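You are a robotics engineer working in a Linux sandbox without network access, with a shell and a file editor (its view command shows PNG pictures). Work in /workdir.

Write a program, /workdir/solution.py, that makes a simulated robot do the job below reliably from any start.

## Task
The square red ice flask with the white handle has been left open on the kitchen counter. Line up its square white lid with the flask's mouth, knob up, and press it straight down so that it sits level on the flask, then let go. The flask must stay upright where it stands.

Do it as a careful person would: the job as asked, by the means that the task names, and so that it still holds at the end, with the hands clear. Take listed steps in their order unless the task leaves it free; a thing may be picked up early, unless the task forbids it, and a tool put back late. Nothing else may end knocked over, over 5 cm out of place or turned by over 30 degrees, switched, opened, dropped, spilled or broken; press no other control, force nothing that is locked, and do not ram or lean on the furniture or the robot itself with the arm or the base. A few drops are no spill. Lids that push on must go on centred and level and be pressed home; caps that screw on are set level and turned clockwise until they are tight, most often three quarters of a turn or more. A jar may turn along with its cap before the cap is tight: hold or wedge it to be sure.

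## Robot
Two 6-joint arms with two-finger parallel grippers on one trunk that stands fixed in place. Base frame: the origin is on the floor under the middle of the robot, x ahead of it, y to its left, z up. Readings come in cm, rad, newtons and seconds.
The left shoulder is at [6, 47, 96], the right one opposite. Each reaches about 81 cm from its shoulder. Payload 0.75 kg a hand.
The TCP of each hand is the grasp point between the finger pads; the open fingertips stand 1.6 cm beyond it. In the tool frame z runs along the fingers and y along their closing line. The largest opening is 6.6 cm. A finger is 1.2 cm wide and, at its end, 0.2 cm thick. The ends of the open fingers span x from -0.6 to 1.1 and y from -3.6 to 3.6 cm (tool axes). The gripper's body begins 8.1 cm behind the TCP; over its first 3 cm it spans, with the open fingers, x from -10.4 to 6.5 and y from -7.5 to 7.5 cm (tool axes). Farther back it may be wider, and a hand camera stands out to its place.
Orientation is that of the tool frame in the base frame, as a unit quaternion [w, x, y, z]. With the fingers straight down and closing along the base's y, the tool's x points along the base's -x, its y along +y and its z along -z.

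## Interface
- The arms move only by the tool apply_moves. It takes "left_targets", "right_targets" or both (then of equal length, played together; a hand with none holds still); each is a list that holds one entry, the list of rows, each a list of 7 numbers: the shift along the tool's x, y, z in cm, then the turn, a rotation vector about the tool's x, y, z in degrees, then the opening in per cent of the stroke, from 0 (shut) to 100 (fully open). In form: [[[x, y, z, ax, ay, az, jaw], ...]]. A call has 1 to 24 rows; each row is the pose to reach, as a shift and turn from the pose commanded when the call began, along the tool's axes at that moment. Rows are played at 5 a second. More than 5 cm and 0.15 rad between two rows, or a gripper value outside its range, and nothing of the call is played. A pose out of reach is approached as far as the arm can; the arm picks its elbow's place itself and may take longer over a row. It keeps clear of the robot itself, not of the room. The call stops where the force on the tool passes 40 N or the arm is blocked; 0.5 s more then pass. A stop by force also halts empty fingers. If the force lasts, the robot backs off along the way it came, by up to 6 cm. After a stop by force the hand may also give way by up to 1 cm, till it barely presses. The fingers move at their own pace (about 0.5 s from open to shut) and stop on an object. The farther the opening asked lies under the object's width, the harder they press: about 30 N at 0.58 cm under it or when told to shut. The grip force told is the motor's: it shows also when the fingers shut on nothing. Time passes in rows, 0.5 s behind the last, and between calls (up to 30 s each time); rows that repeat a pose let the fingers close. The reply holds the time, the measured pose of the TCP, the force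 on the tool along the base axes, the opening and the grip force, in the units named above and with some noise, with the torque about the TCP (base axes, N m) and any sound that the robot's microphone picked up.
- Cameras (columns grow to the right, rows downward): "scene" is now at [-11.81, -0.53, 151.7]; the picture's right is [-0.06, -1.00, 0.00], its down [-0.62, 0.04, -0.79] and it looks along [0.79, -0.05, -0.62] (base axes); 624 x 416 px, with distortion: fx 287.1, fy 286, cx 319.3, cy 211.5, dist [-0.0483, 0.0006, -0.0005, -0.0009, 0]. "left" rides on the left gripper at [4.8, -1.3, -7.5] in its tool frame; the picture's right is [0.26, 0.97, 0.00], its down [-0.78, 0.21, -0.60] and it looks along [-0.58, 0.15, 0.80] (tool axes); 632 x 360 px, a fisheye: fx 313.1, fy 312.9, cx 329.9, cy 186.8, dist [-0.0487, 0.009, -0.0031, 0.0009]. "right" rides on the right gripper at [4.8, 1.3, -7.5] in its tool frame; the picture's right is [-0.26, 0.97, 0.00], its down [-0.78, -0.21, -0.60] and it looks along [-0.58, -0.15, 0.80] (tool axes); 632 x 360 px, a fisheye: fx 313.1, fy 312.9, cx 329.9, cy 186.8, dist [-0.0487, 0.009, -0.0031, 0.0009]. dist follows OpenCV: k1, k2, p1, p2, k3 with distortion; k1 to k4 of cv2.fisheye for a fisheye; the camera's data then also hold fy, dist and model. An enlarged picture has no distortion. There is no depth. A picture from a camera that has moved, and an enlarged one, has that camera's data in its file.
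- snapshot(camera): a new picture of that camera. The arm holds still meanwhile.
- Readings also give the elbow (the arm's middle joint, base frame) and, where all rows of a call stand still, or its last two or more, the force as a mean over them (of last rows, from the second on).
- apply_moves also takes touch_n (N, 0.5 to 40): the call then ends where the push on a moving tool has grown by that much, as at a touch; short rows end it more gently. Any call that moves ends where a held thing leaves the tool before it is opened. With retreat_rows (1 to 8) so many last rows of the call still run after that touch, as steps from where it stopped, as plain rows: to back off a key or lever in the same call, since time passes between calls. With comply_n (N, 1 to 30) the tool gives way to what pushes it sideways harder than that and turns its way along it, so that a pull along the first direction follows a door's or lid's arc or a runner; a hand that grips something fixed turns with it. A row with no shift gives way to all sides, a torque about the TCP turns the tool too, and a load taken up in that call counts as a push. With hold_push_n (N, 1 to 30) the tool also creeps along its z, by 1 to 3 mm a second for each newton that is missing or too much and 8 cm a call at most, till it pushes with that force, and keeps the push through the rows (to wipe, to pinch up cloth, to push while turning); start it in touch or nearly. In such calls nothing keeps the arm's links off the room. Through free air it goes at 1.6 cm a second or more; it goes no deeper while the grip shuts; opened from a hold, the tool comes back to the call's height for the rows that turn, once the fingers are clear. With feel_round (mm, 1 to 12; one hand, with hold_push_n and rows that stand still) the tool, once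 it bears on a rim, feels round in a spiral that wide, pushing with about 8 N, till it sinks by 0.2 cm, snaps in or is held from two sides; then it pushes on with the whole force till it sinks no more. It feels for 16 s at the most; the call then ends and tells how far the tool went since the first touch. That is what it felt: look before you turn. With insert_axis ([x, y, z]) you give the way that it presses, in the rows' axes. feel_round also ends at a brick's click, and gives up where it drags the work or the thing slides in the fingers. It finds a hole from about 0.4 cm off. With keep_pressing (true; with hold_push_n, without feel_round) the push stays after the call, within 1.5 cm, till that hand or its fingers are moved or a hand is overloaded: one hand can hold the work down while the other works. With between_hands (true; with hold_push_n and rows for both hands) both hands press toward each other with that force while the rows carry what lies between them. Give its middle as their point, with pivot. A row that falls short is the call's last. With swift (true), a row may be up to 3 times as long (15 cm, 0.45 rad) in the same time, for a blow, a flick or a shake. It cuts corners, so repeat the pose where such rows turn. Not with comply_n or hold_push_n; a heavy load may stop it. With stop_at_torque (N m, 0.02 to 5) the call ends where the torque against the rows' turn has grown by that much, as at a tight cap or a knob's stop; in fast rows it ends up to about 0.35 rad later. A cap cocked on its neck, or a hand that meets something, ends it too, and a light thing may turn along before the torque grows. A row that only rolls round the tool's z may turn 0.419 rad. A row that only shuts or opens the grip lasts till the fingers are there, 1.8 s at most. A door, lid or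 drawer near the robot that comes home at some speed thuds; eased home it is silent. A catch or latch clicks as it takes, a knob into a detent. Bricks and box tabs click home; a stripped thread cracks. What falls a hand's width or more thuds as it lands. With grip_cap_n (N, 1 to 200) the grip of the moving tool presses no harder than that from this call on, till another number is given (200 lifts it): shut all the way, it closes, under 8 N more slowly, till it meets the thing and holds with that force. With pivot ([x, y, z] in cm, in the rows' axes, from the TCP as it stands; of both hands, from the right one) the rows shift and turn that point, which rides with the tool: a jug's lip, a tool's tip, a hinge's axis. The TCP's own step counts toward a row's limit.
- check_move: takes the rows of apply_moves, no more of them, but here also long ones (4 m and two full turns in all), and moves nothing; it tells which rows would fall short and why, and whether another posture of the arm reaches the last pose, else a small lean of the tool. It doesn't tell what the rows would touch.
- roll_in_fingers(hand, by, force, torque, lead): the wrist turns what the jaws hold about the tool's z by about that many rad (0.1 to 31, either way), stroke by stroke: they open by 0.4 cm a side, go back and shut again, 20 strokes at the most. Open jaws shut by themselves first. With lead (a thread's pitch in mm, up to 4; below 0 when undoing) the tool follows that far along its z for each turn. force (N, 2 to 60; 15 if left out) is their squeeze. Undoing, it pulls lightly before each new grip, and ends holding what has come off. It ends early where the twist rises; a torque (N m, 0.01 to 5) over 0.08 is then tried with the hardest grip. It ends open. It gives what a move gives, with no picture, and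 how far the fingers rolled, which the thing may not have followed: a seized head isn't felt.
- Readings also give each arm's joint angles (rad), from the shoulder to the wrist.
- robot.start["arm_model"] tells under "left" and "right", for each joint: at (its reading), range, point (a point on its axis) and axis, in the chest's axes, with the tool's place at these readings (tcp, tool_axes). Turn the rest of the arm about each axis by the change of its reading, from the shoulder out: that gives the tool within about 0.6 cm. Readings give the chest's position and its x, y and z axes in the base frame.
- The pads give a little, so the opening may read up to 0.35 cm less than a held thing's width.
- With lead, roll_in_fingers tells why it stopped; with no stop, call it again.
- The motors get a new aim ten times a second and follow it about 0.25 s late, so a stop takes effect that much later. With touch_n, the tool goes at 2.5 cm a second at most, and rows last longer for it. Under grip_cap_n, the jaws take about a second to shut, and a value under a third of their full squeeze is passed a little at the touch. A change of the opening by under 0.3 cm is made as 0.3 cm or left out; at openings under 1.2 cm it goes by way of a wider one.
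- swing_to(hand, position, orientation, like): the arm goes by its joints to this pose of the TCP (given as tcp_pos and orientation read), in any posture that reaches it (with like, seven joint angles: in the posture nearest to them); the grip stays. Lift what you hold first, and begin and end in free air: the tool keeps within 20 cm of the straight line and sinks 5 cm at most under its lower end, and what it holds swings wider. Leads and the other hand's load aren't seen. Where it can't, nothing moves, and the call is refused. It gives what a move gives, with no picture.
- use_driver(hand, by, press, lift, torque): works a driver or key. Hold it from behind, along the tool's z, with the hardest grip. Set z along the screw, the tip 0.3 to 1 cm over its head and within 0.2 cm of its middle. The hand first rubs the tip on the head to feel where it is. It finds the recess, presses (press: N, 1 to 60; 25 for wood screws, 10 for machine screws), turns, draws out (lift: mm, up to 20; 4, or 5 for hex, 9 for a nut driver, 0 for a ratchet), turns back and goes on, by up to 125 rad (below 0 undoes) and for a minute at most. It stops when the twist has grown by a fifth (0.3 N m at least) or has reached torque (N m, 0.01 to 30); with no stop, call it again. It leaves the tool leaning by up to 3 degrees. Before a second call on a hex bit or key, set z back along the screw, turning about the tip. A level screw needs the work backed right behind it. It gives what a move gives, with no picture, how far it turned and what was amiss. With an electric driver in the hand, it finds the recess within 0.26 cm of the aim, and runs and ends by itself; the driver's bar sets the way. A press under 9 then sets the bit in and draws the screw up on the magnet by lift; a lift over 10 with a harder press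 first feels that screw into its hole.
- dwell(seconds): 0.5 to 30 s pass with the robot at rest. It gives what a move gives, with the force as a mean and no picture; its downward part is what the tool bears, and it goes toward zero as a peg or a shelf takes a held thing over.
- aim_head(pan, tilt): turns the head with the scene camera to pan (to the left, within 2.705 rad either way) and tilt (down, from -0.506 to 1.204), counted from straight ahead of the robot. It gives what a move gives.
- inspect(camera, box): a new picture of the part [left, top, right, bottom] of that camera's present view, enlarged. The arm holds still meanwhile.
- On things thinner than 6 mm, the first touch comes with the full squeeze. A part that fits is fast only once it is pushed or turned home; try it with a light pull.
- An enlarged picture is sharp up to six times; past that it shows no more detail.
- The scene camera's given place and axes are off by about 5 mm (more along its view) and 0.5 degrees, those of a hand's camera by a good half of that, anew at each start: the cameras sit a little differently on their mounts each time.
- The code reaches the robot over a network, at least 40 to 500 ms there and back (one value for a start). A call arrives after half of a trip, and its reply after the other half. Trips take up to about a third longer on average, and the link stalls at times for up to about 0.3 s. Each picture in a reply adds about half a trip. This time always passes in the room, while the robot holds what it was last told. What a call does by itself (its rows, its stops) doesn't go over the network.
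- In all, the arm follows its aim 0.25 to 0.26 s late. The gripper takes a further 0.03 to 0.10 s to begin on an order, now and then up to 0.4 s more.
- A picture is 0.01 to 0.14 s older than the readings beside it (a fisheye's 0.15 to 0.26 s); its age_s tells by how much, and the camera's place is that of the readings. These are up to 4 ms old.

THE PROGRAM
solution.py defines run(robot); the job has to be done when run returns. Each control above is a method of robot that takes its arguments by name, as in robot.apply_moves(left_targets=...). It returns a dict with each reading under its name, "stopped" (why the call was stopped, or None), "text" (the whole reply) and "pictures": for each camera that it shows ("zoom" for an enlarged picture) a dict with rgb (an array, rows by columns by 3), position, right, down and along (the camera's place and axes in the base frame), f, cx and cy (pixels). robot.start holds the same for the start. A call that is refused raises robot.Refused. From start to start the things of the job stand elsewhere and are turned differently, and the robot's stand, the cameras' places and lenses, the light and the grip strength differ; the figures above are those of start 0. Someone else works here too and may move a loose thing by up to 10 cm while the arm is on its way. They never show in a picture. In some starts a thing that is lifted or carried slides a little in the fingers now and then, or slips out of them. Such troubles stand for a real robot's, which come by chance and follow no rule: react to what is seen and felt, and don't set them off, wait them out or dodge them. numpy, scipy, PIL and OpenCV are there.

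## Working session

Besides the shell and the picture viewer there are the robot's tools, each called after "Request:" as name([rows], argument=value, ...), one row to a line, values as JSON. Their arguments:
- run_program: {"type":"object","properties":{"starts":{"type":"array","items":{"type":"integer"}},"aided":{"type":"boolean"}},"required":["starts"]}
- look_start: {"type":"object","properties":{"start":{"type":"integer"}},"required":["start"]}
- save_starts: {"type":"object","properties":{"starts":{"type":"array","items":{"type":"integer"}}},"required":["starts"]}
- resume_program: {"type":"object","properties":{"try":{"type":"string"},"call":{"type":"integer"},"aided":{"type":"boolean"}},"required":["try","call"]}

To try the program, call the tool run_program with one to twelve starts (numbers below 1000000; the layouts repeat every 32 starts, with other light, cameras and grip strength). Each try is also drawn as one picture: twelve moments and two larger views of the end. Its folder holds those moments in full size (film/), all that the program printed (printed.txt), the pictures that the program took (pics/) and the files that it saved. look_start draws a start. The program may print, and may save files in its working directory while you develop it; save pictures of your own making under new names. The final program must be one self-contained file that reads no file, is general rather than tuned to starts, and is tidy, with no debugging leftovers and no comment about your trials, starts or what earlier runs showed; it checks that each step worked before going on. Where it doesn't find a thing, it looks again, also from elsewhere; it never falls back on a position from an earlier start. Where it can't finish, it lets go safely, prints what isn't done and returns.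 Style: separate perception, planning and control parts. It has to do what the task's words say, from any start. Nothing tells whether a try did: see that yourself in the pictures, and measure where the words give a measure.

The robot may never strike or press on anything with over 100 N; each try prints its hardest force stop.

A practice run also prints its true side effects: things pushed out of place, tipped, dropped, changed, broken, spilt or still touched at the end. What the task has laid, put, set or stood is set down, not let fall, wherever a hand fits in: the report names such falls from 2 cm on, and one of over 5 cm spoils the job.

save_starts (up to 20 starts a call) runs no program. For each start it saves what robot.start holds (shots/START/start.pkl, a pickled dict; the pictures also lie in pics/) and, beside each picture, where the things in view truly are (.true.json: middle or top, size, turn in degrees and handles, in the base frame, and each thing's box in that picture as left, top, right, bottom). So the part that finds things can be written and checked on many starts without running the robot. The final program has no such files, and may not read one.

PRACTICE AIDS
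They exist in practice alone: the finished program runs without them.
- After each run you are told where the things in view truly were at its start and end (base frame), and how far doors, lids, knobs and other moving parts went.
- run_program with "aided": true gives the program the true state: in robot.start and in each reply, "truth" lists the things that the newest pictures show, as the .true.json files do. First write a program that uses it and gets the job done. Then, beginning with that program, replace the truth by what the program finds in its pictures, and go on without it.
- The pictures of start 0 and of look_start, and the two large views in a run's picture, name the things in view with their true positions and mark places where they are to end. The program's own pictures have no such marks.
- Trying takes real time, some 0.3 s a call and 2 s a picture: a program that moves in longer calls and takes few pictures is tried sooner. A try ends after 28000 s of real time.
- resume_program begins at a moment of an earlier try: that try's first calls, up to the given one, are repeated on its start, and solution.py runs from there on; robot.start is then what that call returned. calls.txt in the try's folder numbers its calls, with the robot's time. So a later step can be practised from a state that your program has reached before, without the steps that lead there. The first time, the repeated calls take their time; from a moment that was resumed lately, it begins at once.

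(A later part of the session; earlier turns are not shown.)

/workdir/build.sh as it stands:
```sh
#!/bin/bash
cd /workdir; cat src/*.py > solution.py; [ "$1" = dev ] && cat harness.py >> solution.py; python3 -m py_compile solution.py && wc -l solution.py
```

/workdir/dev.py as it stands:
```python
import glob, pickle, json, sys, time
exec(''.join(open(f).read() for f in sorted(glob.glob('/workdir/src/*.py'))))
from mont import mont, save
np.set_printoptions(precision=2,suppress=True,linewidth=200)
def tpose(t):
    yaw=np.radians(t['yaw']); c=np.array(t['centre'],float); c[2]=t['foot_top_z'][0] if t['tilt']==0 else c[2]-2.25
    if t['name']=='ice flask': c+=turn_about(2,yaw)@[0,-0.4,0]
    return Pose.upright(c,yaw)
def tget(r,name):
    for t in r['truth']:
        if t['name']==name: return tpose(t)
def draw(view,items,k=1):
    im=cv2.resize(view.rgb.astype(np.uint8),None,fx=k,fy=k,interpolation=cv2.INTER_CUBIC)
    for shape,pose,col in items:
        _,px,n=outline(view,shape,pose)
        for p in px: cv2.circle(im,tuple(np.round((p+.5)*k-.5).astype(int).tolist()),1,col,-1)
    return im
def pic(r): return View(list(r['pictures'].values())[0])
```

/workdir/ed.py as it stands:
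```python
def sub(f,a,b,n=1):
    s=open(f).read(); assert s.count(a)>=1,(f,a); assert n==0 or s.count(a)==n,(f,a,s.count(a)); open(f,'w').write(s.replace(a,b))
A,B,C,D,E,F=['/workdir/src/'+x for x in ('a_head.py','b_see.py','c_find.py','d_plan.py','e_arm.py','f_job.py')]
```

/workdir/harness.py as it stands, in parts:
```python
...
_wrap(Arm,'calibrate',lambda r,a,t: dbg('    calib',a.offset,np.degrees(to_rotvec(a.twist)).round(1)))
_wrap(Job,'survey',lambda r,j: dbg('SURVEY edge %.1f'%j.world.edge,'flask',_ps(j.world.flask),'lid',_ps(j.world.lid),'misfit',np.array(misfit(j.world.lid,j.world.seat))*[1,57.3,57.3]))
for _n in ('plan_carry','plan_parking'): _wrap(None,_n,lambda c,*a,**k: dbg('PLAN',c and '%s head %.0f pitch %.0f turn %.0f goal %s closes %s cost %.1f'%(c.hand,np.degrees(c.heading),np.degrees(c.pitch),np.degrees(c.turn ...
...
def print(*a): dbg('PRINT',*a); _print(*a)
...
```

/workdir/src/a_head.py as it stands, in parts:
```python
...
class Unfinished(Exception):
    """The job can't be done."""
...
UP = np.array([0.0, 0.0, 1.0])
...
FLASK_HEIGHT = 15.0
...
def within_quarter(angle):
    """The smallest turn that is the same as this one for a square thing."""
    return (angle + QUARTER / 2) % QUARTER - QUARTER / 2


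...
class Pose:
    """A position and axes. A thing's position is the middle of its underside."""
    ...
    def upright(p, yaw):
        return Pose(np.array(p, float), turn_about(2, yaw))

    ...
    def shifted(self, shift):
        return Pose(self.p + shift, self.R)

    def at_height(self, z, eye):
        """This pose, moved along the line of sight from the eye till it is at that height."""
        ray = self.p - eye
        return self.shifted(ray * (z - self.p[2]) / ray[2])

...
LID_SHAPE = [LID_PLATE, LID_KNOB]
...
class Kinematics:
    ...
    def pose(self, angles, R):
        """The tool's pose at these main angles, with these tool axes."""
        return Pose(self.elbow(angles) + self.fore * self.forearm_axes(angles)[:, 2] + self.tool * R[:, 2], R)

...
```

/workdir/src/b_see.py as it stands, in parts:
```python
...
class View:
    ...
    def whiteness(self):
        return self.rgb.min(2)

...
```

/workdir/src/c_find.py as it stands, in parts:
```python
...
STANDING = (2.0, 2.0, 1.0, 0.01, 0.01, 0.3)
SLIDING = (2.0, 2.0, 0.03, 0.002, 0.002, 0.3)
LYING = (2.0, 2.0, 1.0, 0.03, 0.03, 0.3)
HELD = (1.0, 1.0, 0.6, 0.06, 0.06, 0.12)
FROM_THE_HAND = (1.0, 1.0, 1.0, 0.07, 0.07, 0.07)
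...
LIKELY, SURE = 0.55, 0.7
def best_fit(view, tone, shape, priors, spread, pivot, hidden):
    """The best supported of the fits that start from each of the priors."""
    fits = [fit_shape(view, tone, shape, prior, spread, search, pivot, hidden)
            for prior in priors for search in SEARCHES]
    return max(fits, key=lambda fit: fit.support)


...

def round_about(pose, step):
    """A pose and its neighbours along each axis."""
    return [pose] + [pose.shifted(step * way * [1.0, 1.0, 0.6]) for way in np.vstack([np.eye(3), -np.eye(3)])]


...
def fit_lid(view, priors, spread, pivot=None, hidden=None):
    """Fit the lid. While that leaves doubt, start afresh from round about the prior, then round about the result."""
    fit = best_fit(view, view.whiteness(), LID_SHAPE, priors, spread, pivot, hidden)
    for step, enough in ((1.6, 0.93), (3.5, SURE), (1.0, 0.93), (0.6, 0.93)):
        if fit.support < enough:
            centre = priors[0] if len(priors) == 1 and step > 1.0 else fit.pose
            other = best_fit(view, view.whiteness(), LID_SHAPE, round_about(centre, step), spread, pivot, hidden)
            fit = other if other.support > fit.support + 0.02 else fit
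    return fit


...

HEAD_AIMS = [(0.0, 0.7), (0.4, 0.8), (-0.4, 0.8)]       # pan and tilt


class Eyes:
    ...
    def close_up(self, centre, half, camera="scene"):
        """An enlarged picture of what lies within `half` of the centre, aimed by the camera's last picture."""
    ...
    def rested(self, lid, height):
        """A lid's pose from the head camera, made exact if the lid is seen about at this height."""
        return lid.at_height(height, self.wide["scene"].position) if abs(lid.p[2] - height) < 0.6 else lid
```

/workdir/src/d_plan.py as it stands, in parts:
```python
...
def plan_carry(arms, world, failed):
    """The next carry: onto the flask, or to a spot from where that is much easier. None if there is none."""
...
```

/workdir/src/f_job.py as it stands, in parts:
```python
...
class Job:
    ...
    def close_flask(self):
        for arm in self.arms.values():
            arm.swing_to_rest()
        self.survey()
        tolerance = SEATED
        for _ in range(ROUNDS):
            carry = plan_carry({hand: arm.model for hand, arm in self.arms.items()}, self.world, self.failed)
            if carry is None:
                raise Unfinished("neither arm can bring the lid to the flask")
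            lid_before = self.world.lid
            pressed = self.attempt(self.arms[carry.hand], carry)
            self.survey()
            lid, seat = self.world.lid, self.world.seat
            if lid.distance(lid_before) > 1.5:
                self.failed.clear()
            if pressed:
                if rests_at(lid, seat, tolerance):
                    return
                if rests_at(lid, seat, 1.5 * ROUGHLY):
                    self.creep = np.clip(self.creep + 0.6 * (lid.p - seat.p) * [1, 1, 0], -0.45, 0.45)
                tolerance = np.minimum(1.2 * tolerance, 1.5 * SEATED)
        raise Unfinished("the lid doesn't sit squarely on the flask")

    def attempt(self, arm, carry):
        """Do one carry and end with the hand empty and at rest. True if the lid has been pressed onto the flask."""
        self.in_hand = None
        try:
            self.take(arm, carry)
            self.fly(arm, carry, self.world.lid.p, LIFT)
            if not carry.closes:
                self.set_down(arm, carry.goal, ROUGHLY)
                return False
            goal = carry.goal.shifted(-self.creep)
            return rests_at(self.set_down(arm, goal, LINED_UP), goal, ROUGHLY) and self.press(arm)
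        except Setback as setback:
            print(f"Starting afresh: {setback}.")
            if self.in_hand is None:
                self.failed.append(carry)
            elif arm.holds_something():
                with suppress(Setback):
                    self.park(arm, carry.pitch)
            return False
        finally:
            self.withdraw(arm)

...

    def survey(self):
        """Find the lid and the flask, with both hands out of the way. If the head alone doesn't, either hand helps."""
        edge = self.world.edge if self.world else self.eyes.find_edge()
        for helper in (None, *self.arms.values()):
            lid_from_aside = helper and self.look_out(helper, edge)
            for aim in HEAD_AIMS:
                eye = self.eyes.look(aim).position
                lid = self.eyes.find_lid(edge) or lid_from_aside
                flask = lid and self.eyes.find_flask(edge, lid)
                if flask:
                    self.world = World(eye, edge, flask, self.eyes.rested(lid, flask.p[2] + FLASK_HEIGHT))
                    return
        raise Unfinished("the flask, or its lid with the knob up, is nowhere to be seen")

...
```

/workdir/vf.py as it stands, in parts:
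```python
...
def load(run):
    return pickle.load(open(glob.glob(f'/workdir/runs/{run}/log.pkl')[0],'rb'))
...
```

Request:
run_program(starts=[2021,2022,2023,2024,2025,2026,2027,2028,2029,2030,2031,2056])

```text
start 2021: the program ran to its end; ended at 131 s after 81 calls; force stops 0; side effects: none; picture: runs/021_start2021/film.png
truly, at the start (base frame, cm): ice flask lid middle [58.8, 28.8, 87.2], turned 155.0 degrees; ice flask middle [64.1, -15.0, 92.5], turned -72.0 degrees
truly, at the end (base frame, cm): ice flask lid middle [63.7, -15.0, 102.3], turned -162.0 degrees; ice flask middle [64.1, -15.0, 92.5], turned -72.0 degrees; peanut bowl middle [67.0, -67.0, 87.6], turned 0.0 degrees
truly, parts that move: rice dispenser lever slides from 0 (shut) to 30 (open) mm: -0 at the start, -0 to -0 on the way, -0 at the end; cook button slides from 0 (shut) to 3 (open) mm: -0 at the start, -0 to -0 on the way, -0 at the end; chopstick drawer slides from 0 (shut) to 360 (open) mm: 0 at the start, 0 to 0 on the way, 0 at the end; spoon drawer slides from 0 (shut) to 360 (open) mm: 0 at the start, 0 to 0 on the way, 0 at the end; unlock button slides from 0 (shut) to 3 (open) mm: -0 at the start, -0 to -0 on the way, -0 at the end; dispense button slides from 0 (shut) to 3 (open) mm: -0 at the start, -0 to -0 on the way, -0 at the end; reboil button slides from 0 (shut) to 3 (open) mm: -0 at the start, -0 to -0 on the way, -0 at the end; blender dial turns from 0 (shut) to 120 (open) degrees: 0 at the start, 0 to 0 on the way, 0 at the end
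The lid is pressed onto the flask.

start 2022: the program ran to its end; ended at 73 s after 51 calls; force stops 0; side effects: none; picture: runs/021_start2022/film.png
truly, at the start (base frame, cm): ice flask lid middle [55.9, 0.7, 87.2], turned 79.0 degrees; ice flask middle [58.6, -21.9, 92.5], turned 43.0 degrees
truly, at the end (base frame, cm): ice flask lid middle [58.7, -22.2, 102.3], turned 42.0 degrees; ice flask middle [58.6, -21.9, 92.5], turned 43.0 degrees; peanut bowl middle [67.0, -72.0, 87.6], turned 0.0 degrees
truly, parts that move: spoon drawer slides from 0 (shut) to 360 (open) mm: 0 at the start, 0 to 0 on the way, 0 at the end; chopstick drawer slides from 0 (shut) to 360 (open) mm: 0 at the start, 0 to 0 on the way, 0 at the end; rice dispenser lever slides from 0 (shut) to 30 (open) mm: -0 at the start, -0 to -0 on the way, -0 at the end; unlock button slides from 0 (shut) to 3 (open) mm: -0 at the start, -0 to -0 on the way, -0 at the end; dispense button slides from 0 (shut) to 3 (open) mm: -0 at the start, -0 to -0 on the way, -0 at the end; reboil button slides from 0 (shut) to 3 (open) mm: -0 at the start, -0 to -0 on the way, -0 at the end; blender dial turns from 0 (shut) to 120 (open) degrees: 0 at the start, 0 to 0 on the way, 0 at the end
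The lid is pressed onto the flask.

start 2023: the program ran to its end; ended at 126 s after 82 calls; force stops 0; side effects: none; picture: runs/021_start2023/film.png
truly, at the start (base frame, cm): ice flask lid middle [63.3, 24.5, 87.2], turned 78.0 degrees; ice flask middle [60.3, -19.6, 92.5], turned -53.0 degrees
truly, at the end (base frame, cm): ice flask lid middle [59.8, -19.8, 102.3], turned 127.0 degrees; ice flask middle [60.3, -19.6, 92.5], turned -53.0 degrees; peanut bowl middle [67.0, -67.0, 87.6], turned 0.0 degrees
truly, parts that move: rice dispenser lever slides from 0 (shut) to 30 (open) mm: -0 at the start, -0 to -0 on the way, -0 at the end; chopstick drawer slides from 0 (shut) to 360 (open) mm: 0 at the start, 0 to 0 on the way, 0 at the end; cook button slides from 0 (shut) to 3 (open) mm: -0 at the start, -0 to -0 on the way, -0 at the end; spoon drawer slides from 0 (shut) to 360 (open) mm: 0 at the start, 0 to 0 on the way, 0 at the end; unlock button slides from 0 (shut) to 3 (open) mm: -0 at the start, -0 to -0 on the way, -0 at the end; dispense button slides from 0 (shut) to 3 (open) mm: -0 at the start, -0 to -0 on the way, -0 at the end; reboil button slides from 0 (shut) to 3 (open) mm: -0 at the start, -0 to -0 on the way, -0 at the end; blender dial turns from 0 (shut) to 120 (open) degrees: 0 at the start, 0 to 0 on the way, 0 at the end
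The lid is pressed onto the flask.

start 2024: the program ran to its end; ended at 148 s after 108 calls; force stops 1, the hardest at 40 N; side effects: none; picture: runs/021_start2024/film.png
truly, at the start (base frame, cm): ice flask lid middle [61.1, 13.5, 87.2], turned -85.0 degrees; ice flask middle [62.4, -9.3, 92.5], turned -85.0 degrees
truly, at the end (base frame, cm): ice flask lid middle [61.9, -9.3, 102.3], turned -86.0 degrees; ice flask middle [62.4, -9.3, 92.5], turned -85.0 degrees
truly, parts that move: rice dispenser lever slides from 0 (shut) to 30 (open) mm: -0 at the start, -0 to -0 on the way, -0 at the end; chopstick drawer slides from 0 (shut) to 360 (open) mm: 0 at the start, 0 to 0 on the way, 0 at the end; spoon drawer slides from 0 (shut) to 360 (open) mm: 0 at the start, 0 to 0 on the way, 0 at the end; unlock button slides from 0 (shut) to 3 (open) mm: -0 at the start, -0 to -0 on the way, -0 at the end; dispense button slides from 0 (shut) to 3 (open) mm: -0 at the start, -0 to -0 on the way, -0 at the end; reboil button slides from 0 (shut) to 3 (open) mm: -0 at the start, -0 to -0 on the way, -0 at the end; blender dial turns from 0 (shut) to 120 (open) degrees: 0 at the start, 0 to 0 on the way, 0 at the end
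The lid is pressed onto the flask.

start 2025: the program ran to its end; ended at 160 s after 108 calls; force stops 0; side effects: none; picture: runs/021_start2025/film.png
truly, at the start (base frame, cm): ice flask lid middle [66.4, 18.7, 87.2], turned -25.0 degrees; ice flask middle [63.2, -11.0, 92.5], turned 53.0 degrees
truly, at the end (base frame, cm): ice flask lid middle [63.2, -11.1, 102.3], turned -37.0 degrees; ice flask middle [63.2, -11.0, 92.5], turned 53.0 degrees
truly, parts that move: rice dispenser lever slides from 0 (shut) to 30 (open) mm: -0 at the start, -0 to -0 on the way, -0 at the end; chopstick drawer slides from 0 (shut) to 360 (open) mm: 0 at the start, 0 to 0 on the way, 0 at the end; spoon drawer slides from 0 (shut) to 360 (open) mm: 0 at the start, 0 to 0 on the way, 0 at the end; unlock button slides from 0 (shut) to 3 (open) mm: -0 at the start, -0 to -0 on the way, -0 at the end; dispense button slides from 0 (shut) to 3 (open) mm: -0 at the start, -0 to -0 on the way, -0 at the end; reboil button slides from 0 (shut) to 3 (open) mm: -0 at the start, -0 to -0 on the way, -0 at the end; blender dial turns from 0 (shut) to 120 (open) degrees: 0 at the start, 0 to 0 on the way, 0 at the end
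Starting afresh: the lid has slipped out of the fingers.
The lid is pressed onto the flask.

start 2026: the program ran to its end; ended at 159 s after 115 calls; force stops 0; side effects: none; picture: runs/021_start2026/film.png
truly, at the start (base frame, cm): ice flask lid middle [61.0, 11.1, 87.2], turned -60.0 degrees; ice flask middle [60.5, -13.6, 92.5], turned 64.0 degrees
truly, at the end (base frame, cm): ice flask lid middle [60.9, -13.7, 102.3], turned -115.0 degrees; ice flask middle [60.5, -13.6, 92.5], turned 64.0 degrees; peanut bowl middle [67.0, -67.0, 87.6], turned 0.0 degrees
truly, parts that move: rice dispenser lever slides from 0 (shut) to 30 (open) mm: -0 at the start, -0 to -0 on the way, -0 at the end; chopstick drawer slides from 0 (shut) to 360 (open) mm: 0 at the start, 0 to 0 on the way, 0 at the end; spoon drawer slides from 0 (shut) to 360 (open) mm: 0 at the start, 0 to 0 on the way, 0 at the end; unlock button slides from 0 (shut) to 3 (open) mm: -0 at the start, -0 to -0 on the way, -0 at the end; dispense button slides from 0 (shut) to 3 (open) mm: -0 at the start, -0 to -0 on the way, -0 at the end; reboil button slides from 0 (shut) to 3 (open) mm: -0 at the start, -0 to -0 on the way, -0 at the end; blender dial turns from 0 (shut) to 120 (open) degrees: 0 at the start, 0 to 0 on the way, 0 at the end
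Starting afresh: the lid has slipped out of the fingers.
The lid is pressed onto the flask.

start 2027: the program ran to its end; ended at 165 s after 94 calls; force stops 0; side effects: none; picture: runs/021_start2027/film.png
truly, at the start (base frame, cm): ice flask lid middle [61.7, 18.3, 87.2], turned -12.0 degrees; ice flask middle [60.9, -2.2, 92.5], turned 173.0 degrees
truly, at the end (base frame, cm): ice flask lid middle [60.9, -1.8, 102.3], turned -8.0 degrees; ice flask middle [60.9, -2.2, 92.5], turned 173.0 degrees; peanut bowl middle [67.0, -62.0, 87.6], turned 0.0 degrees
truly, parts that move: rice dispenser lever slides from 0 (shut) to 30 (open) mm: -0 at the start, -0 to -0 on the way, -0 at the end; chopstick drawer slides from 0 (shut) to 360 (open) mm: 0 at the start, 0 to 0 on the way, 0 at the end; spoon drawer slides from 0 (shut) to 360 (open) mm: 0 at the start, 0 to 0 on the way, 0 at the end; cook button slides from 0 (shut) to 3 (open) mm: -0 at the start, -0 to -0 on the way, -0 at the end; unlock button slides from 0 (shut) to 3 (open) mm: -0 at the start, -0 to -0 on the way, -0 at the end; dispense button slides from 0 (shut) to 3 (open) mm: -0 at the start, -0 to -0 on the way, -0 at the end; reboil button slides from 0 (shut) to 3 (open) mm: -0 at the start, -0 to -0 on the way, -0 at the end; blender dial turns from 0 (shut) to 120 (open) degrees: 0 at the start, 0 to 0 on the way, 0 at the end
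Starting afresh: the lid isn't where it was.
The lid is pressed onto the flask.

start 2028: the program ran to its end; ended at 150 s after 100 calls; force stops 1, the hardest at 40 N; side effects: none; picture: runs/021_start2028/film.png
truly, at the start (base frame, cm): ice flask lid middle [62.6, 15.6, 87.2], turned -167.0 degrees; ice flask middle [66.4, -6.4, 92.5], turned -100.0 degrees
truly, at the end (base frame, cm): ice flask lid middle [65.9, -6.2, 102.3], turned 171.0 degrees; ice flask middle [66.4, -6.3, 92.5], turned -100.0 degrees; peanut bowl middle [67.0, -57.0, 87.6], turned 0.0 degrees
truly, parts that move: rice dispenser lever slides from 0 (shut) to 30 (open) mm: -0 at the start, -0 to -0 on the way, -0 at the end; unlock button slides from 0 (shut) to 3 (open) mm: -0 at the start, -0 to -0 on the way, -0 at the end; chopstick drawer slides from 0 (shut) to 360 (open) mm: 0 at the start, 0 to 0 on the way, 0 at the end; dispense button slides from 0 (shut) to 3 (open) mm: -0 at the start, -0 to -0 on the way, -0 at the end; spoon drawer slides from 0 (shut) to 360 (open) mm: 0 at the start, 0 to 0 on the way, 0 at the end; reboil button slides from 0 (shut) to 3 (open) mm: -0 at the start, -0 to -0 on the way, -0 at the end; cook button slides from 0 (shut) to 3 (open) mm: -0 at the start, -0 to -0 on the way, -0 at the end; blender dial turns from 0 (shut) to 120 (open) degrees: 0 at the start, 0 to 0 on the way, 0 at the end
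Starting afresh: the lid isn't where it was.
The lid is pressed onto the flask.

start 2029: the program ran to its end; ended at 170 s after 92 calls; force stops 0; side effects: none; picture: runs/021_start2029/film.png
truly, at the start (base frame, cm): ice flask lid middle [62.0, 21.8, 87.2], turned -78.0 degrees; ice flask middle [66.2, -17.3, 92.5], turned 75.0 degrees
truly, at the end (base frame, cm): ice flask lid middle [66.6, -17.4, 102.3], turned -105.0 degrees; ice flask middle [66.2, -17.3, 92.5], turned 75.0 degrees; peanut bowl middle [67.0, -72.0, 87.6], turned 0.0 degrees
truly, parts that move: rice dispenser lever slides from 0 (shut) to 30 (open) mm: -0 at the start, -0 to -0 on the way, -0 at the end; chopstick drawer slides from 0 (shut) to 360 (open) mm: 0 at the start, 0 to 0 on the way, 0 at the end; cook button slides from 0 (shut) to 3 (open) mm: -0 at the start, -0 to -0 on the way, -0 at the end; spoon drawer slides from 0 (shut) to 360 (open) mm: 0 at the start, 0 to 0 on the way, 0 at the end; unlock button slides from 0 (shut) to 3 (open) mm: -0 at the start, -0 to -0 on the way, -0 at the end; dispense button slides from 0 (shut) to 3 (open) mm: -0 at the start, -0 to -0 on the way, -0 at the end; reboil button slides from 0 (shut) to 3 (open) mm: -0 at the start, -0 to -0 on the way, -0 at the end; blender dial turns from 0 (shut) to 120 (open) degrees: 0 at the start, 0 to 0 on the way, 0 at the end
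Starting afresh: the lid isn't where it was.
The lid is pressed onto the flask.

start 2030: the program ran to its end; ended at 147 s after 84 calls; force stops 1, the hardest at 40 N; side effects: none; picture: runs/021_start2030/film.png
truly, at the start (base frame, cm): ice flask lid middle [61.0, 16.2, 87.2], turned 119.0 degrees; ice flask middle [57.3, -7.0, 92.5], turned -158.0 degrees
truly, at the end (base frame, cm): ice flask lid middle [57.0, -6.4, 102.3], turned 113.0 degrees; ice flask middle [57.3, -7.0, 92.5], turned -158.0 degrees; peanut bowl middle [67.0, -57.0, 87.6], turned 0.0 degrees
truly, parts that move: rice dispenser lever slides from 0 (shut) to 30 (open) mm: -0 at the start, -0 to -0 on the way, -0 at the end; chopstick drawer slides from 0 (shut) to 360 (open) mm: 0 at the start, 0 to 0 on the way, 0 at the end; spoon drawer slides from 0 (shut) to 360 (open) mm: 0 at the start, 0 to 0 on the way, 0 at the end; unlock button slides from 0 (shut) to 3 (open) mm: -0 at the start, -0 to -0 on the way, -0 at the end; dispense button slides from 0 (shut) to 3 (open) mm: -0 at the start, -0 to -0 on the way, -0 at the end; reboil button slides from 0 (shut) to 3 (open) mm: -0 at the start, -0 to -0 on the way, -0 at the end; blender dial turns from 0 (shut) to 120 (open) degrees: 0 at the start, 0 to 0 on the way, 0 at the end
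The lid is pressed onto the flask.

start 2031: the program ran to its end; ended at 183 s after 121 calls; force stops 0; side effects: none; picture: runs/021_start2031/film.png
truly, at the start (base frame, cm): ice flask lid middle [59.5, 9.5, 87.2], turned -100.0 degrees; ice flask middle [58.3, -15.6, 92.5], turned 134.0 degrees
truly, at the end (base frame, cm): ice flask lid middle [66.3, 3.4, 87.2], turned -119.0 degrees; ice flask middle [58.3, -15.6, 92.5], turned 134.0 degrees; peanut bowl middle [67.0, -67.0, 87.6], turned 0.0 degrees
truly, parts that move: rice dispenser lever slides from 0 (shut) to 30 (open) mm: -0 at the start, -0 to -0 on the way, -0 at the end; spoon drawer slides from 0 (shut) to 360 (open) mm: 0 at the start, 0 to 0 on the way, 0 at the end; chopstick drawer slides from 0 (shut) to 360 (open) mm: 0 at the start, 0 to 0 on the way, 0 at the end; unlock button slides from 0 (shut) to 3 (open) mm: -0 at the start, -0 to -0 on the way, -0 at the end; dispense button slides from 0 (shut) to 3 (open) mm: -0 at the start, -0 to -0 on the way, -0 at the end; reboil button slides from 0 (shut) to 3 (open) mm: -0 at the start, -0 to -0 on the way, -0 at the end
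Starting afresh: the lid has slipped out of the fingers.
Starting afresh: the lid isn't where it was.
The flask is not closed: neither arm can bring the lid to the flask.

start 2056: the program ran to its end; ended at 143 s after 94 calls; force stops 0; side effects: none; picture: runs/021_start2056/film.png
truly, at the start (base frame, cm): ice flask lid middle [61.1, 13.5, 87.2], turned -85.0 degrees; ice flask middle [62.4, -9.3, 92.5], turned -85.0 degrees
truly, at the end (base frame, cm): ice flask lid middle [61.9, -9.1, 102.3], turned -85.0 degrees; ice flask middle [62.4, -9.3, 92.5], turned -85.0 degrees
truly, parts that move: rice dispenser lever slides from 0 (shut) to 30 (open) mm: -0 at the start, -0 to -0 on the way, -0 at the end; chopstick drawer slides from 0 (shut) to 360 (open) mm: 0 at the start, 0 to 0 on the way, 0 at the end; spoon drawer slides from 0 (shut) to 360 (open) mm: 0 at the start, 0 to 0 on the way, 0 at the end; unlock button slides from 0 (shut) to 3 (open) mm: -0 at the start, -0 to -0 on the way, -0 at the end; dispense button slides from 0 (shut) to 3 (open) mm: -0 at the start, -0 to -0 on the way, -0 at the end; reboil button slides from 0 (shut) to 3 (open) mm: -0 at the start, -0 to -0 on the way, -0 at the end; cook button slides from 0 (shut) to 3 (open) mm: -0 at the start, -0 to -0 on the way, -0 at the end; blender dial turns from 0 (shut) to 120 (open) degrees: 0 at the start, 0 to 0 on the way, 0 at the end
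Starting afresh: the lid isn't where it was.
The lid is pressed onto the flask.
```

```bash
cd /workdir; python3 rep.py 021 | cut -c1-250; grep -nE "SURVEY|PLAN|PRINT|raised" runs/021_start2031/dbg.txt | cut -c1-220; cat tfeas.py
```

```text
021_start2021  seen [' [0.13 0.53 0.08]'] | sup hand 0.96 held 0.90 lying 0.94 flask 0.94 | ['left -61 45c', 'right 22 35C'] press 12:18 20:27 22:30 stops 0 [] t 129.8 calls 81
021_start2022  seen [' [0.12 0.92 0.07]'] | sup hand 0.99 held 0.91 lying 0.74 flask 0.97 | ['right 42 40C'] press 12:17 20:27 22:30 stops 0 [] t 70.9 calls 51
021_start2023  seen [' [0.18 0.46 0.18]'] | sup hand 0.93 held 0.73 lying 0.80 flask 0.96 | ['left -60 40c', 'right 25 31C'] press 12:16 20:22 27:30 stops 0 [] t 124.1 calls 82
021_start2024  seen [' [0.12 0.73 0.78]'] | sup hand 0.89 held 0.91 lying 0.96 flask 0.94 | ['left -52 25R', 'right 52 31C'] press 12:19 20:28 stops 1 [] t 147.3 calls 108
021_start2025  seen [' [0.24 0.33 0.45]'] | sup hand 0.94 held 0.92 lying 0.91 flask 0.97 | ['left -35 40c', 'left -35 40c', 'right 36 22C'] press 12:15 20:24 25:30 stops 1 [' the lid has slipped out of '] t 158.2 calls 108
021_start2026  seen [' [0.14 0.28 0.46]'] | sup hand 0.95 held 0.94 lying 0.87 flask 0.81 | ['left -18 45c', 'left -1 40c', 'right 29 28C'] press 12:18 20:26 24:29 stops 1 [' the lid has slipped out of '] t 157.5 calls 115
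021_start2027  seen [' [0.05 0.58 0.3 ]'] | sup hand 0.93 held 0.96 lying 0.96 flask 0.93 | ['left -49 28R', 'left -49 28R', 'right 32 25C'] press 12:18 20:27 22:27 24:31 stops 0 [" the lid isn't where it was."] t 163.1 calls 94
021_start2028  seen [' [0.05 0.38 0.77]'] | sup hand 0.95 held 0.85 lying 0.95 flask 0.99 | ['left -50 40c', 'left -46 40c', 'right 40 28C'] press 12:18 20:26 23:-0! stops 1 [" the lid isn't where it was."] t 148.8 calls 100
021_start2029  seen [' [0.04 0.25 0.41]'] | sup hand 0.90 held 0.80 lying 0.93 flask 0.93 | ['left -47 40c', 'left -15 40c', 'right 33 35C'] press 12:18 20:27 22:28 stops 0 [" the lid isn't where it was."] t 167.3 calls 92
021_start2030  seen [' [0.17 0.25 0.65]'] | sup hand 0.93 held 0.90 lying 0.95 flask 0.97 | ['left -52 31R', 'right 24 35C'] press 12:17 20:24 25:0.! stops 1 [] t 144.7 calls 84
021_start2031  seen [' [22.74 16.9   2.57]'] | sup hand 0.33 held 0.94 lying 0.83 flask 0.94 | ['left -6 40c', 'right 28 28C', 'left -35 40c', 'right 28 28C'] press  stops 1 [' the lid has slipped out of ', " the lid isn't where it was.", ' closed: n
021_start2056  seen [' [0.31 0.15 0.13]'] | sup hand 0.79 held 0.92 lying 0.97 flask 0.93 | ['left -41 45c', 'left -24 40c', 'right 25 19C'] press 12:16 20:21 28:28 stops 0 [" the lid isn't where it was."] t 142.0 calls 94
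3:SURVEY edge 51.2 flask [ 58.3  -16.51  86.36] yaw 43.2 tilt 0.4 lid [59.61  8.33 86.33] yaw -10.6 tilt 0.6 misfit [24.9  36.15  0.62]
4:PLAN left head -6 pitch 40 turn -21 goal [56.7   5.   86.36] yaw -31.3 tilt 0.0 closes False cost 0.1
44:SURVEY edge 51.2 flask [ 58.3  -16.51  86.36] yaw 43.3 tilt 0.4 lid [57.07  5.08 86.39] yaw -31.5 tilt 0.5 misfit [21.64 15.27  0.49]
45:PLAN right head 28 pitch 28 turn -15 goal [ 58.19 -16.53 101.36] yaw -46.7 tilt 0.0 closes True cost 1.1
63:  raised in move Setback('the lid has slipped out of the fingers')
64:PRINT Starting afresh: the lid has slipped out of the fingers.
75:SURVEY edge 51.2 flask [ 58.3  -16.51  86.36] yaw 43.2 tilt 0.4 lid [58.18  1.42 86.42] yaw 51.6 tilt 0.5 misfit [17.96  8.37  0.52]
76:PLAN left head -35 pitch 40 turn 7 goal [56.7   5.   86.36] yaw 58.7 tilt 0.0 closes False cost 0.0
116:SURVEY edge 51.2 flask [ 58.3  -16.51  86.36] yaw 43.2 tilt 0.4 lid [57.14  5.13 86.38] yaw -31.3 tilt 0.5 misfit [21.69 15.5   0.5 ]
117:PLAN right head 28 pitch 28 turn -15 goal [ 58.19 -16.53 101.36] yaw -46.8 tilt 0.0 closes True cost 1.2
124:PRINT Starting afresh: the lid isn't where it was.
131:SURVEY edge 51.2 flask [ 58.3  -16.51  86.36] yaw 43.3 tilt 0.4 lid [71.09  2.2  83.26] yaw -29.8 tilt 2.6 misfit [22.74 16.9   2.57]
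132:PLAN None
133:PRINT The flask is not closed: neither arm can bring the lid to the flask.
from dev import *
def one(s):
    d=pickle.load(open(f'shots/{s}/start.pkl','rb')); t=json.load(open(f'shots/{s}/pics/000_scene.true.json'))['things']
    arms={h:Kinematics(d,h) for h in ('left','right')}; e=find_counter_edge(View(d['pictures']['scene']))
    w=World(np.array(d['pictures']['scene']['position']),e,tpose(t[1]),tpose(t[0])); rng=np.random.default_rng(s); out=[]
    c=plan_carry(arms,w,[]); bases=[w.lid]+([c.goal] if c.goal.p[2]<90 else [])
    for b in bases:
        n=0
        while n<3:
            a=rng.uniform(0,2*np.pi); p=b.p+rng.uniform(5,10)*np.array([np.cos(a),np.sin(a),0]); L=Pose.upright(p,b.yaw)
            if p[0]<e+7 or p[0]>e+24 or flask_distance(w.flask,L.place(LID_POINTS)+10*UP).min()<0.3: continue
            n+=1; ww=replace(w,lid=L); cs=[]
            for k in range(4):
                c=plan_carry(arms,ww,[]); cs.append(c and round(c.cost,1))
                if c is None or c.closes: break
                ww=replace(ww,lid=c.goal)
            out.append((s,p[:2].round(1),w.flask.p[:2].round(1),round(np.hypot(p[0]-6,p[1]-47),1),cs))
    return out
if __name__=='__main__':
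    from multiprocessing import Pool
    R=sum(Pool(2).map(one,range(32)),[])
    print(len(R))
    for r in R:
        if None in r[4] or max(r[4])>12 or len(r[4])>2: print(*r)
```

View /workdir/runs/021_start2031/film.png

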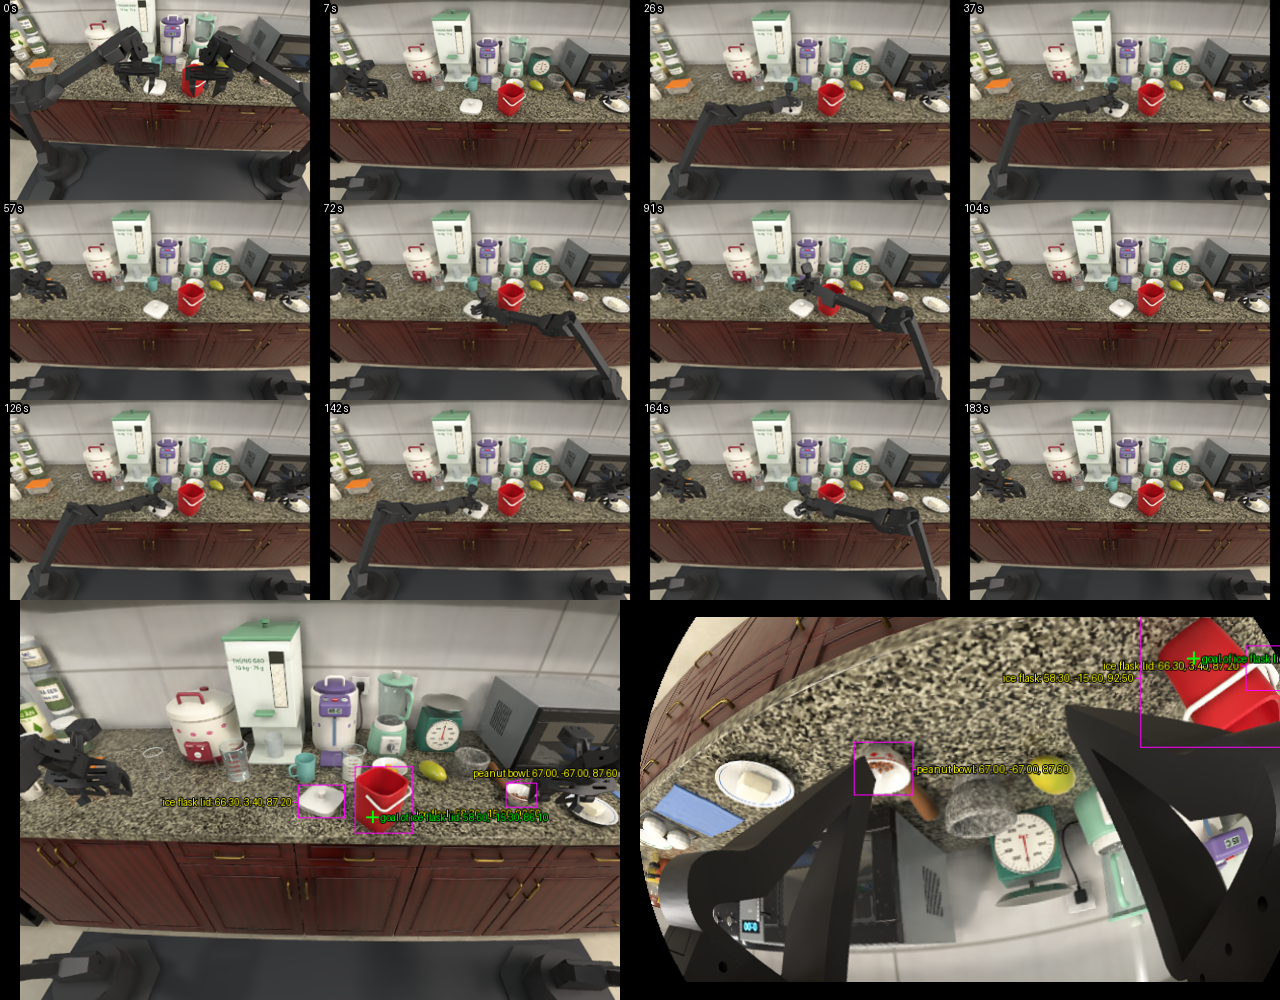

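View /workdir/start0/pics/000_scene.png

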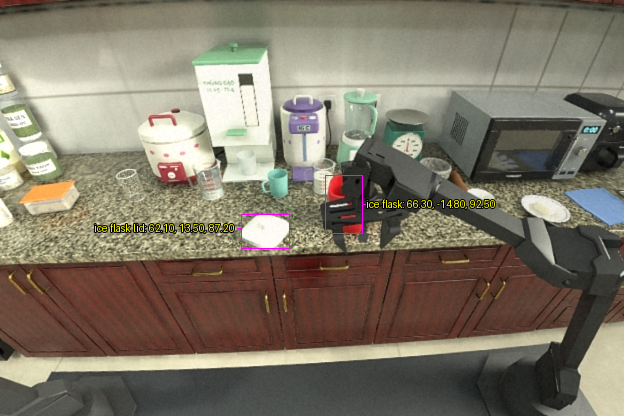

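```bash
cd /workdir && sed -n 124,133p runs/021_start2031/dbg.txt | cut -c1-200 | tail -5; cat vf.py; cat dev.py | head -40; python3 -c "
import json;print({k:(v if k!='things' else len(v)) for k,v in json.load(open('shots/0/pics/000_scene.true.json')).items()})"
```

```text
    fit lid pic 119 sup 0.83 vis 53 [71.09  2.2  83.26] yaw -29.8 tilt 2.6 d [ 2.89 -0.8  -1.74]
    fit flask pic 120 sup 0.96 vis 76 [ 58.3  -16.51  86.36] yaw 43.3 tilt 0.4 d [ 0.76 -0.64  0.  ]
SURVEY edge 51.2 flask [ 58.3  -16.51  86.36] yaw 43.3 tilt 0.4 lid [71.09  2.2  83.26] yaw -29.8 tilt 2.6 misfit [22.74 16.9   2.57]
PLAN None
PRINT The flask is not closed: neither arm can bring the lid to the flask.
# vf.py cols run:pic run:pic ...  -> view/a.png with fits drawn (green: on an edge)
from dev import *
def load(run):
    return pickle.load(open(glob.glob(f'/workdir/runs/{run}/log.pkl')[0],'rb'))
def drawfit(run,k):
    log,fits=load(run); v=pic(log[k][2]); im=v.rgb.astype(np.uint8).copy(); txt=f'{run}:{k}'
    for f in fits:
        if f['pic']!=k: continue
        sh,tone=(LID_SHAPE,v.whiteness()) if f['kind']=='lid' else (FLASK_SHAPE,v.redness()); txt+=' %.2f'%f['support']
        hid=None if f['hidden'] is None else np.unpackbits(f['hidden'])[:v.height*v.width].reshape(v.height,v.width)
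        if hid is not None: cv2.drawContours(im,cv2.findContours(hid,cv2.RETR_LIST,cv2.CHAIN_APPROX_NONE)[0],-1,(0,255,255),1)
        _,px,n=outline(v,sh,Pose(*f['pose']),hid)
        if len(px):
            off,st=find_edges(tone,px,n,3,2)
            for p,o,s in zip(px,off,st): cv2.circle(im,tuple(np.round(p).astype(int).tolist()),1,(0,255,0) if abs(o)<1.2 and s>8 else (255,128,0) if s>8 else (255,0,255),-1)
    cv2.putText(im,txt,(5,im.shape[0]-8),0,0.6,(255,255,0),2); return im
if __name__=='__main__':
    save('view/a.png',mont([drawfit(a.split(':')[0],int(a.split(':')[1])) for a in sys.argv[2:]],int(sys.argv[1])))
import glob, pickle, json, sys, time
exec(''.join(open(f).read() for f in sorted(glob.glob('/workdir/src/*.py'))))
from mont import mont, save
np.set_printoptions(precision=2,suppress=True,linewidth=200)
def tpose(t):
    yaw=np.radians(t['yaw']); c=np.array(t['centre'],float); c[2]=t['foot_top_z'][0] if t['tilt']==0 else c[2]-2.25
    if t['name']=='ice flask': c+=turn_about(2,yaw)@[0,-0.4,0]
    return Pose.upright(c,yaw)
def tget(r,name):
    for t in r['truth']:
        if t['name']==name: return tpose(t)
def draw(view,items,k=1):
    im=cv2.resize(view.rgb.astype(np.uint8),None,fx=k,fy=k,interpolation=cv2.INTER_CUBIC)
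    for shape,pose,col in items:
        _,px,n=outline(view,shape,pose)
        for p in px: cv2.circle(im,tuple(np.round((p+.5)*k-.5).astype(int).tolist()),1,col,-1)
    return im
def pic(r): return View(list(r['pictures'].values())[0])
{'time_s': 0.0, 'things': 2}
```

```bash
cd /workdir && ls runs | awk -F_ '{print $1}' | uniq -c | tr '\n' ' '; python3 - <<'EOF'
import cv2,glob,numpy as np
fs=[f for a in ('001','002','003','004','005','006','007','008','009','018_start1008') for f in sorted(glob.glob(f'runs/{a}*/film.png'))[:1]]
out=[]
for f in fs:
    im=cv2.imread(f)[600:1000,:640]
    g=(im[...,1]>200)&(im[...,0]<60)&(im[...,2]<60)
    ys,xs=np.nonzero(g)
    y=int(np.median(ys)) if len(ys) else 200
    c=im[max(y-45,0):max(y-45,0)+80,100:640].copy(); cv2.putText(c,f[5:20],(2,12),0,0.45,(255,255,255),1); out.append(c)
out+= [np.zeros_like(out[0])]*(len(out)%2)
cv2.imwrite('view/b.png',np.vstack([np.hstack(out[i:i+2]) for i in range(0,len(out),2)]))
EOF
python3 vf.py 1 021_start2031:119
```

```text
      1 003       1 004       1 005       1 006       1 007       1 008       6 009       6 010       2 011       6 012      10 013       1 014       4 015      12 016       6 017      12 018      12 019      12 020      12 021 
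```

View /workdir/view/b.png

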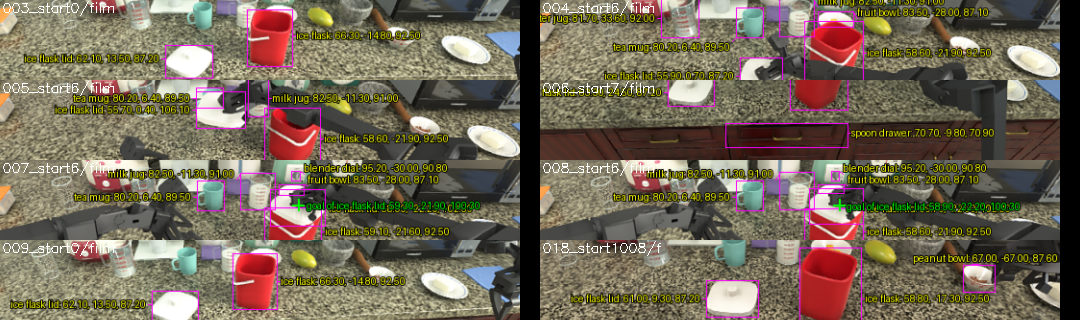

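View /workdir/view/a.png

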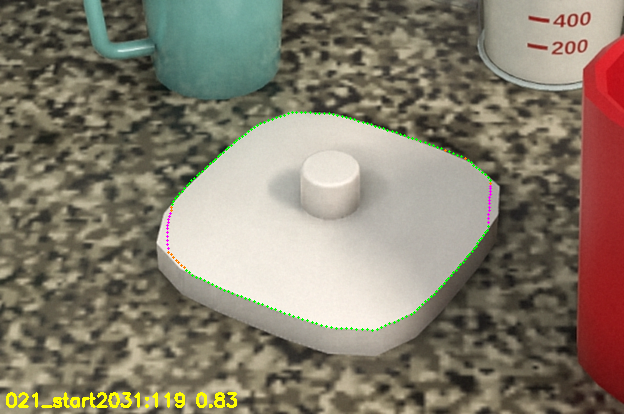

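```bash
cd /workdir && cat > tlev.py <<'EOF'
from vf import *
import re
def one(run):
    log,fits=load(run); out=[]
    fl=[f for f in fits if f['kind']=='flask' and f['support']>0.55]
    if not fl: return out
    z0=fl[0]['pose'][0][2]
    for f in fits:
        if f['kind']!='lid' or tuple(f['spread'])!=LYING or f['support']<0.55: continue
        v=pic(log[f['pic']][2]); lid=Pose(*f['pose'])
        if v.position[2]<130: continue
        h=min([z0,z0+15],key=lambda z:abs(z-lid.p[2]))
        prior=Pose.upright(lid.at_height(h,v.position).p,lid.yaw)
        c=best_fit(v,v.whiteness(),LID_SHAPE,[prior],(2,2,0.03,0.01,0.01,0.3),None,None)
        out.append((run,f['pic'],h-z0,lid.p[2]-h,np.degrees(lid.tilt),f['support'],c.support,np.linalg.norm((c.pose.p-prior.p)[:2]),np.degrees(within_quarter(c.pose.yaw-lid.yaw))))
    return out
if __name__=='__main__':
    from multiprocessing import Pool
    runs=[d.split('/')[-1] for a in sys.argv[1:] for d in sorted(glob.glob(f'runs/{a}*'))]
    R=sum(Pool(2).map(one,runs),[]); A=np.array([r[2:] for r in R])
    for lv in (0,15):
        B=A[np.abs(A[:,0]-lv)<1]; print(lv,len(B)); print(np.percentile(B,[0,1,5,50,95,99,100],axis=0))
    for r in R:
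        if abs(r[3])>0.5 or r[7]>0.15 or r[6]<r[5]-0.08: print(r[0],r[1],np.array(r[2:]))
EOF
time python3 tlev.py 016 018 019 020 021
```

```text
0 175
[[ 0.   -3.1   0.03  0.83  0.81  0.   -0.64]
 [ 0.   -0.25  0.05  0.92  0.86  0.   -0.48]
 [ 0.   -0.21  0.13  0.94  0.93  0.   -0.1 ]
 [ 0.   -0.02  0.39  0.99  0.98  0.02 -0.  ]
 [ 0.    0.21  0.79  1.    1.    0.02  0.07]
 [ 0.    0.37  0.85  1.    1.    0.03  0.1 ]
 [ 0.    0.41  2.57  1.    1.    0.94  0.15]]
15 77
[[15.   -0.07  0.04  0.74  0.74  0.   -0.13]
 [15.   -0.07  0.06  0.77  0.77  0.   -0.11]
 [15.   -0.05  0.09  0.79  0.79  0.   -0.07]
 [15.    0.04  0.35  0.91  0.91  0.01 -0.01]
 [15.    0.09  0.76  0.99  0.99  0.02  0.04]
 [15.    0.1   0.79  1.    1.    0.03  0.07]
 [15.    0.1   0.79  1.    1.    0.03  0.1 ]]
018_start1014 6 [ 0.    0.41  0.66  1.    0.87  0.02 -0.47]
019_start2010 17 [0.   0.36 0.46 0.99 0.86 0.02 0.01]
021_start2028 19 [ 0.    0.41  0.71  0.99  0.81  0.01 -0.64]
021_start2031 119 [ 0.   -3.1   2.57  0.83  0.97  0.94 -0.51]
real	0m6.957s
user	0m11.715s
sys	0m1.246s
```

```bash
cd /workdir && python3 - <<'EOF'
from ed import *
sub(C,'''def round_about(pose, step):
    """A pose and its neighbours along each axis."""
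    return [pose] + [pose.shifted(step * way * [1.0, 1.0, 0.6]) for way in np.vstack([np.eye(3), -np.eye(3)])]
''','''def round_about(pose, steps):
    """A pose and its neighbours along each axis."""
    return [pose] + [pose.shifted(steps * way) for way in np.vstack([np.eye(3), -np.eye(3)])]
''')
sub(C,'''            other = best_fit(view, view.whiteness(), LID_SHAPE, round_about(centre, step), spread, pivot, hidden)
''','''            neighbours = round_about(centre, step * np.minimum(spread[:3], [1.0, 1.0, 0.6]))
            other = best_fit(view, view.whiteness(), LID_SHAPE, neighbours, spread, pivot, hidden)
''')
sub(C,'''SLIDING = (2.0, 2.0, 0.03, 0.002, 0.002, 0.3)
''','''SLIDING = (2.0, 2.0, 0.03, 0.002, 0.002, 0.3)
LEVEL = (2.0, 2.0, 0.03, 0.01, 0.01, 0.3)
''')
sub(C,'''        return lid.at_height(height, self.wide["scene"].position) if abs(lid.p[2] - height) < 0.6 else lid
''','''        return lid.at_height(height, self.wide["scene"].position) if abs(lid.p[2] - height) < SAME_HEIGHT else lid

    def lying_lid(self, lid, flask):
        """A found lid's pose, fitted anew if its height is neither that of the flask's foot nor that of its rim."""
        foot, rim = flask.p[2], flask.p[2] + FLASK_HEIGHT
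        height = foot if lid.p[2] < 0.5 * (foot + rim) else rim
        if abs(lid.p[2] - height) > SAME_HEIGHT:
            prior = Pose.upright(lid.p, lid.yaw).at_height(height, self.wide["scene"].position)
            fit = fit_lid(self.close_up(prior.p + 2.0 * UP, 10.0), [prior], LEVEL)
            lid = fit.pose if fit.support > SURE else lid
        return self.rested(lid, rim)
''')
sub(C,'''HEAD_AIMS = [(0.0, 0.7), (0.4, 0.8), (-0.4, 0.8)]       # pan and tilt
''','''HEAD_AIMS = [(0.0, 0.7), (0.4, 0.8), (-0.4, 0.8)]       # pan and tilt
SAME_HEIGHT = 0.6                                       # how well a lid's size in a picture tells its height
''')
sub(F,'''self.eyes.rested(lid, flask.p[2] + FLASK_HEIGHT))''','''self.eyes.lying_lid(lid, flask))''')
sub(F,'''    def survey(self):
''','''    def survey(self, aims=HEAD_AIMS):
''')
sub(F,'''            for aim in HEAD_AIMS:
                eye =''','''            for aim in aims:
                eye =''')
sub(F,'''            carry = plan_carry({hand: arm.model for hand, arm in self.arms.items()}, self.world, self.failed)
            if carry is None:
                raise Unfinished("neither arm can bring the lid to the flask")
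''','''            carry = self.next_carry()
''')
sub(F,'''    def attempt(self, arm, carry):
''','''    def next_carry(self):
        """Plan a carry. Where there is none, something may have been misjudged, so look again from other angles."""
        models = {hand: arm.model for hand, arm in self.arms.items()}
        for k in range(len(HEAD_AIMS)):
            if k:
                self.survey(HEAD_AIMS[k:] + HEAD_AIMS[:k])
            carry = plan_carry(models, self.world, self.failed)
            if carry:
                return carry
        raise Unfinished("neither arm can bring the lid to the flask")

    def attempt(self, arm, carry):
''')
EOF
sed -i "s/_wrap(Job,'survey',lambda r,j:/_wrap(Job,'survey',lambda r,j,*a:/" harness.py
./build.sh dev; awk 'length>120' src/*.py; grep -n "pic 119" runs/021_start2031/dbg.txt | head -1; sed -n 112,124p runs/021_start2031/calls.txt | cut -c1-100
```

```text
1341 solution.py
129:    fit lid pic 119 sup 0.83 vis 53 [71.09  2.2  83.26] yaw -29.8 tilt 2.6 d [ 2.89 -0.8  -1.74]
112 168.3 s snapshot
113 170.5 s apply_moves
114 172.1 s apply_moves
115 173.7 s apply_moves
116 179.2 s apply_moves
117 180.2 s apply_moves
118 181.3 s aim_head
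119 181.4 s snapshot
120 181.7 s inspect
121 182.8 s inspect
```

Request:
resume_program(try="021_start2031", call=117)

```text
start 2031: the program ran to its end; ended at 301 s after 77 calls; force stops 1, the hardest at 40 N; side effects: none; picture: runs/022_start2031/film.png
truly, at the start (base frame, cm): ice flask lid middle [59.5, 9.5, 87.2], turned -100.0 degrees; ice flask middle [58.3, -15.6, 92.5], turned 134.0 degrees
truly, at the end (base frame, cm): ice flask lid middle [58.4, -15.3, 102.3], turned -136.0 degrees; ice flask middle [58.3, -15.6, 92.5], turned 134.0 degrees; peanut bowl middle [67.0, -67.0, 87.6], turned 0.0 degrees
truly, parts that move: rice dispenser lever slides from 0 (shut) to 30 (open) mm: -0 at the start, -0 to -0 on the way, -0 at the end; spoon drawer slides from 0 (shut) to 360 (open) mm: 0 at the start, 0 to 0 on the way, 0 at the end; chopstick drawer slides from 0 (shut) to 360 (open) mm: 0 at the start, 0 to 0 on the way, 0 at the end; unlock button slides from 0 (shut) to 3 (open) mm: -0 at the start, -0 to -0 on the way, -0 at the end; dispense button slides from 0 (shut) to 3 (open) mm: -0 at the start, -0 to -0 on the way, -0 at the end; reboil button slides from 0 (shut) to 3 (open) mm: -0 at the start, -0 to -0 on the way, -0 at the end; blender dial turns from 0 (shut) to 120 (open) degrees: 0 at the start, 0 to 0 on the way, 0 at the end
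Starting afresh: the lid has slipped out of the fingers.
The lid is pressed onto the flask.
```

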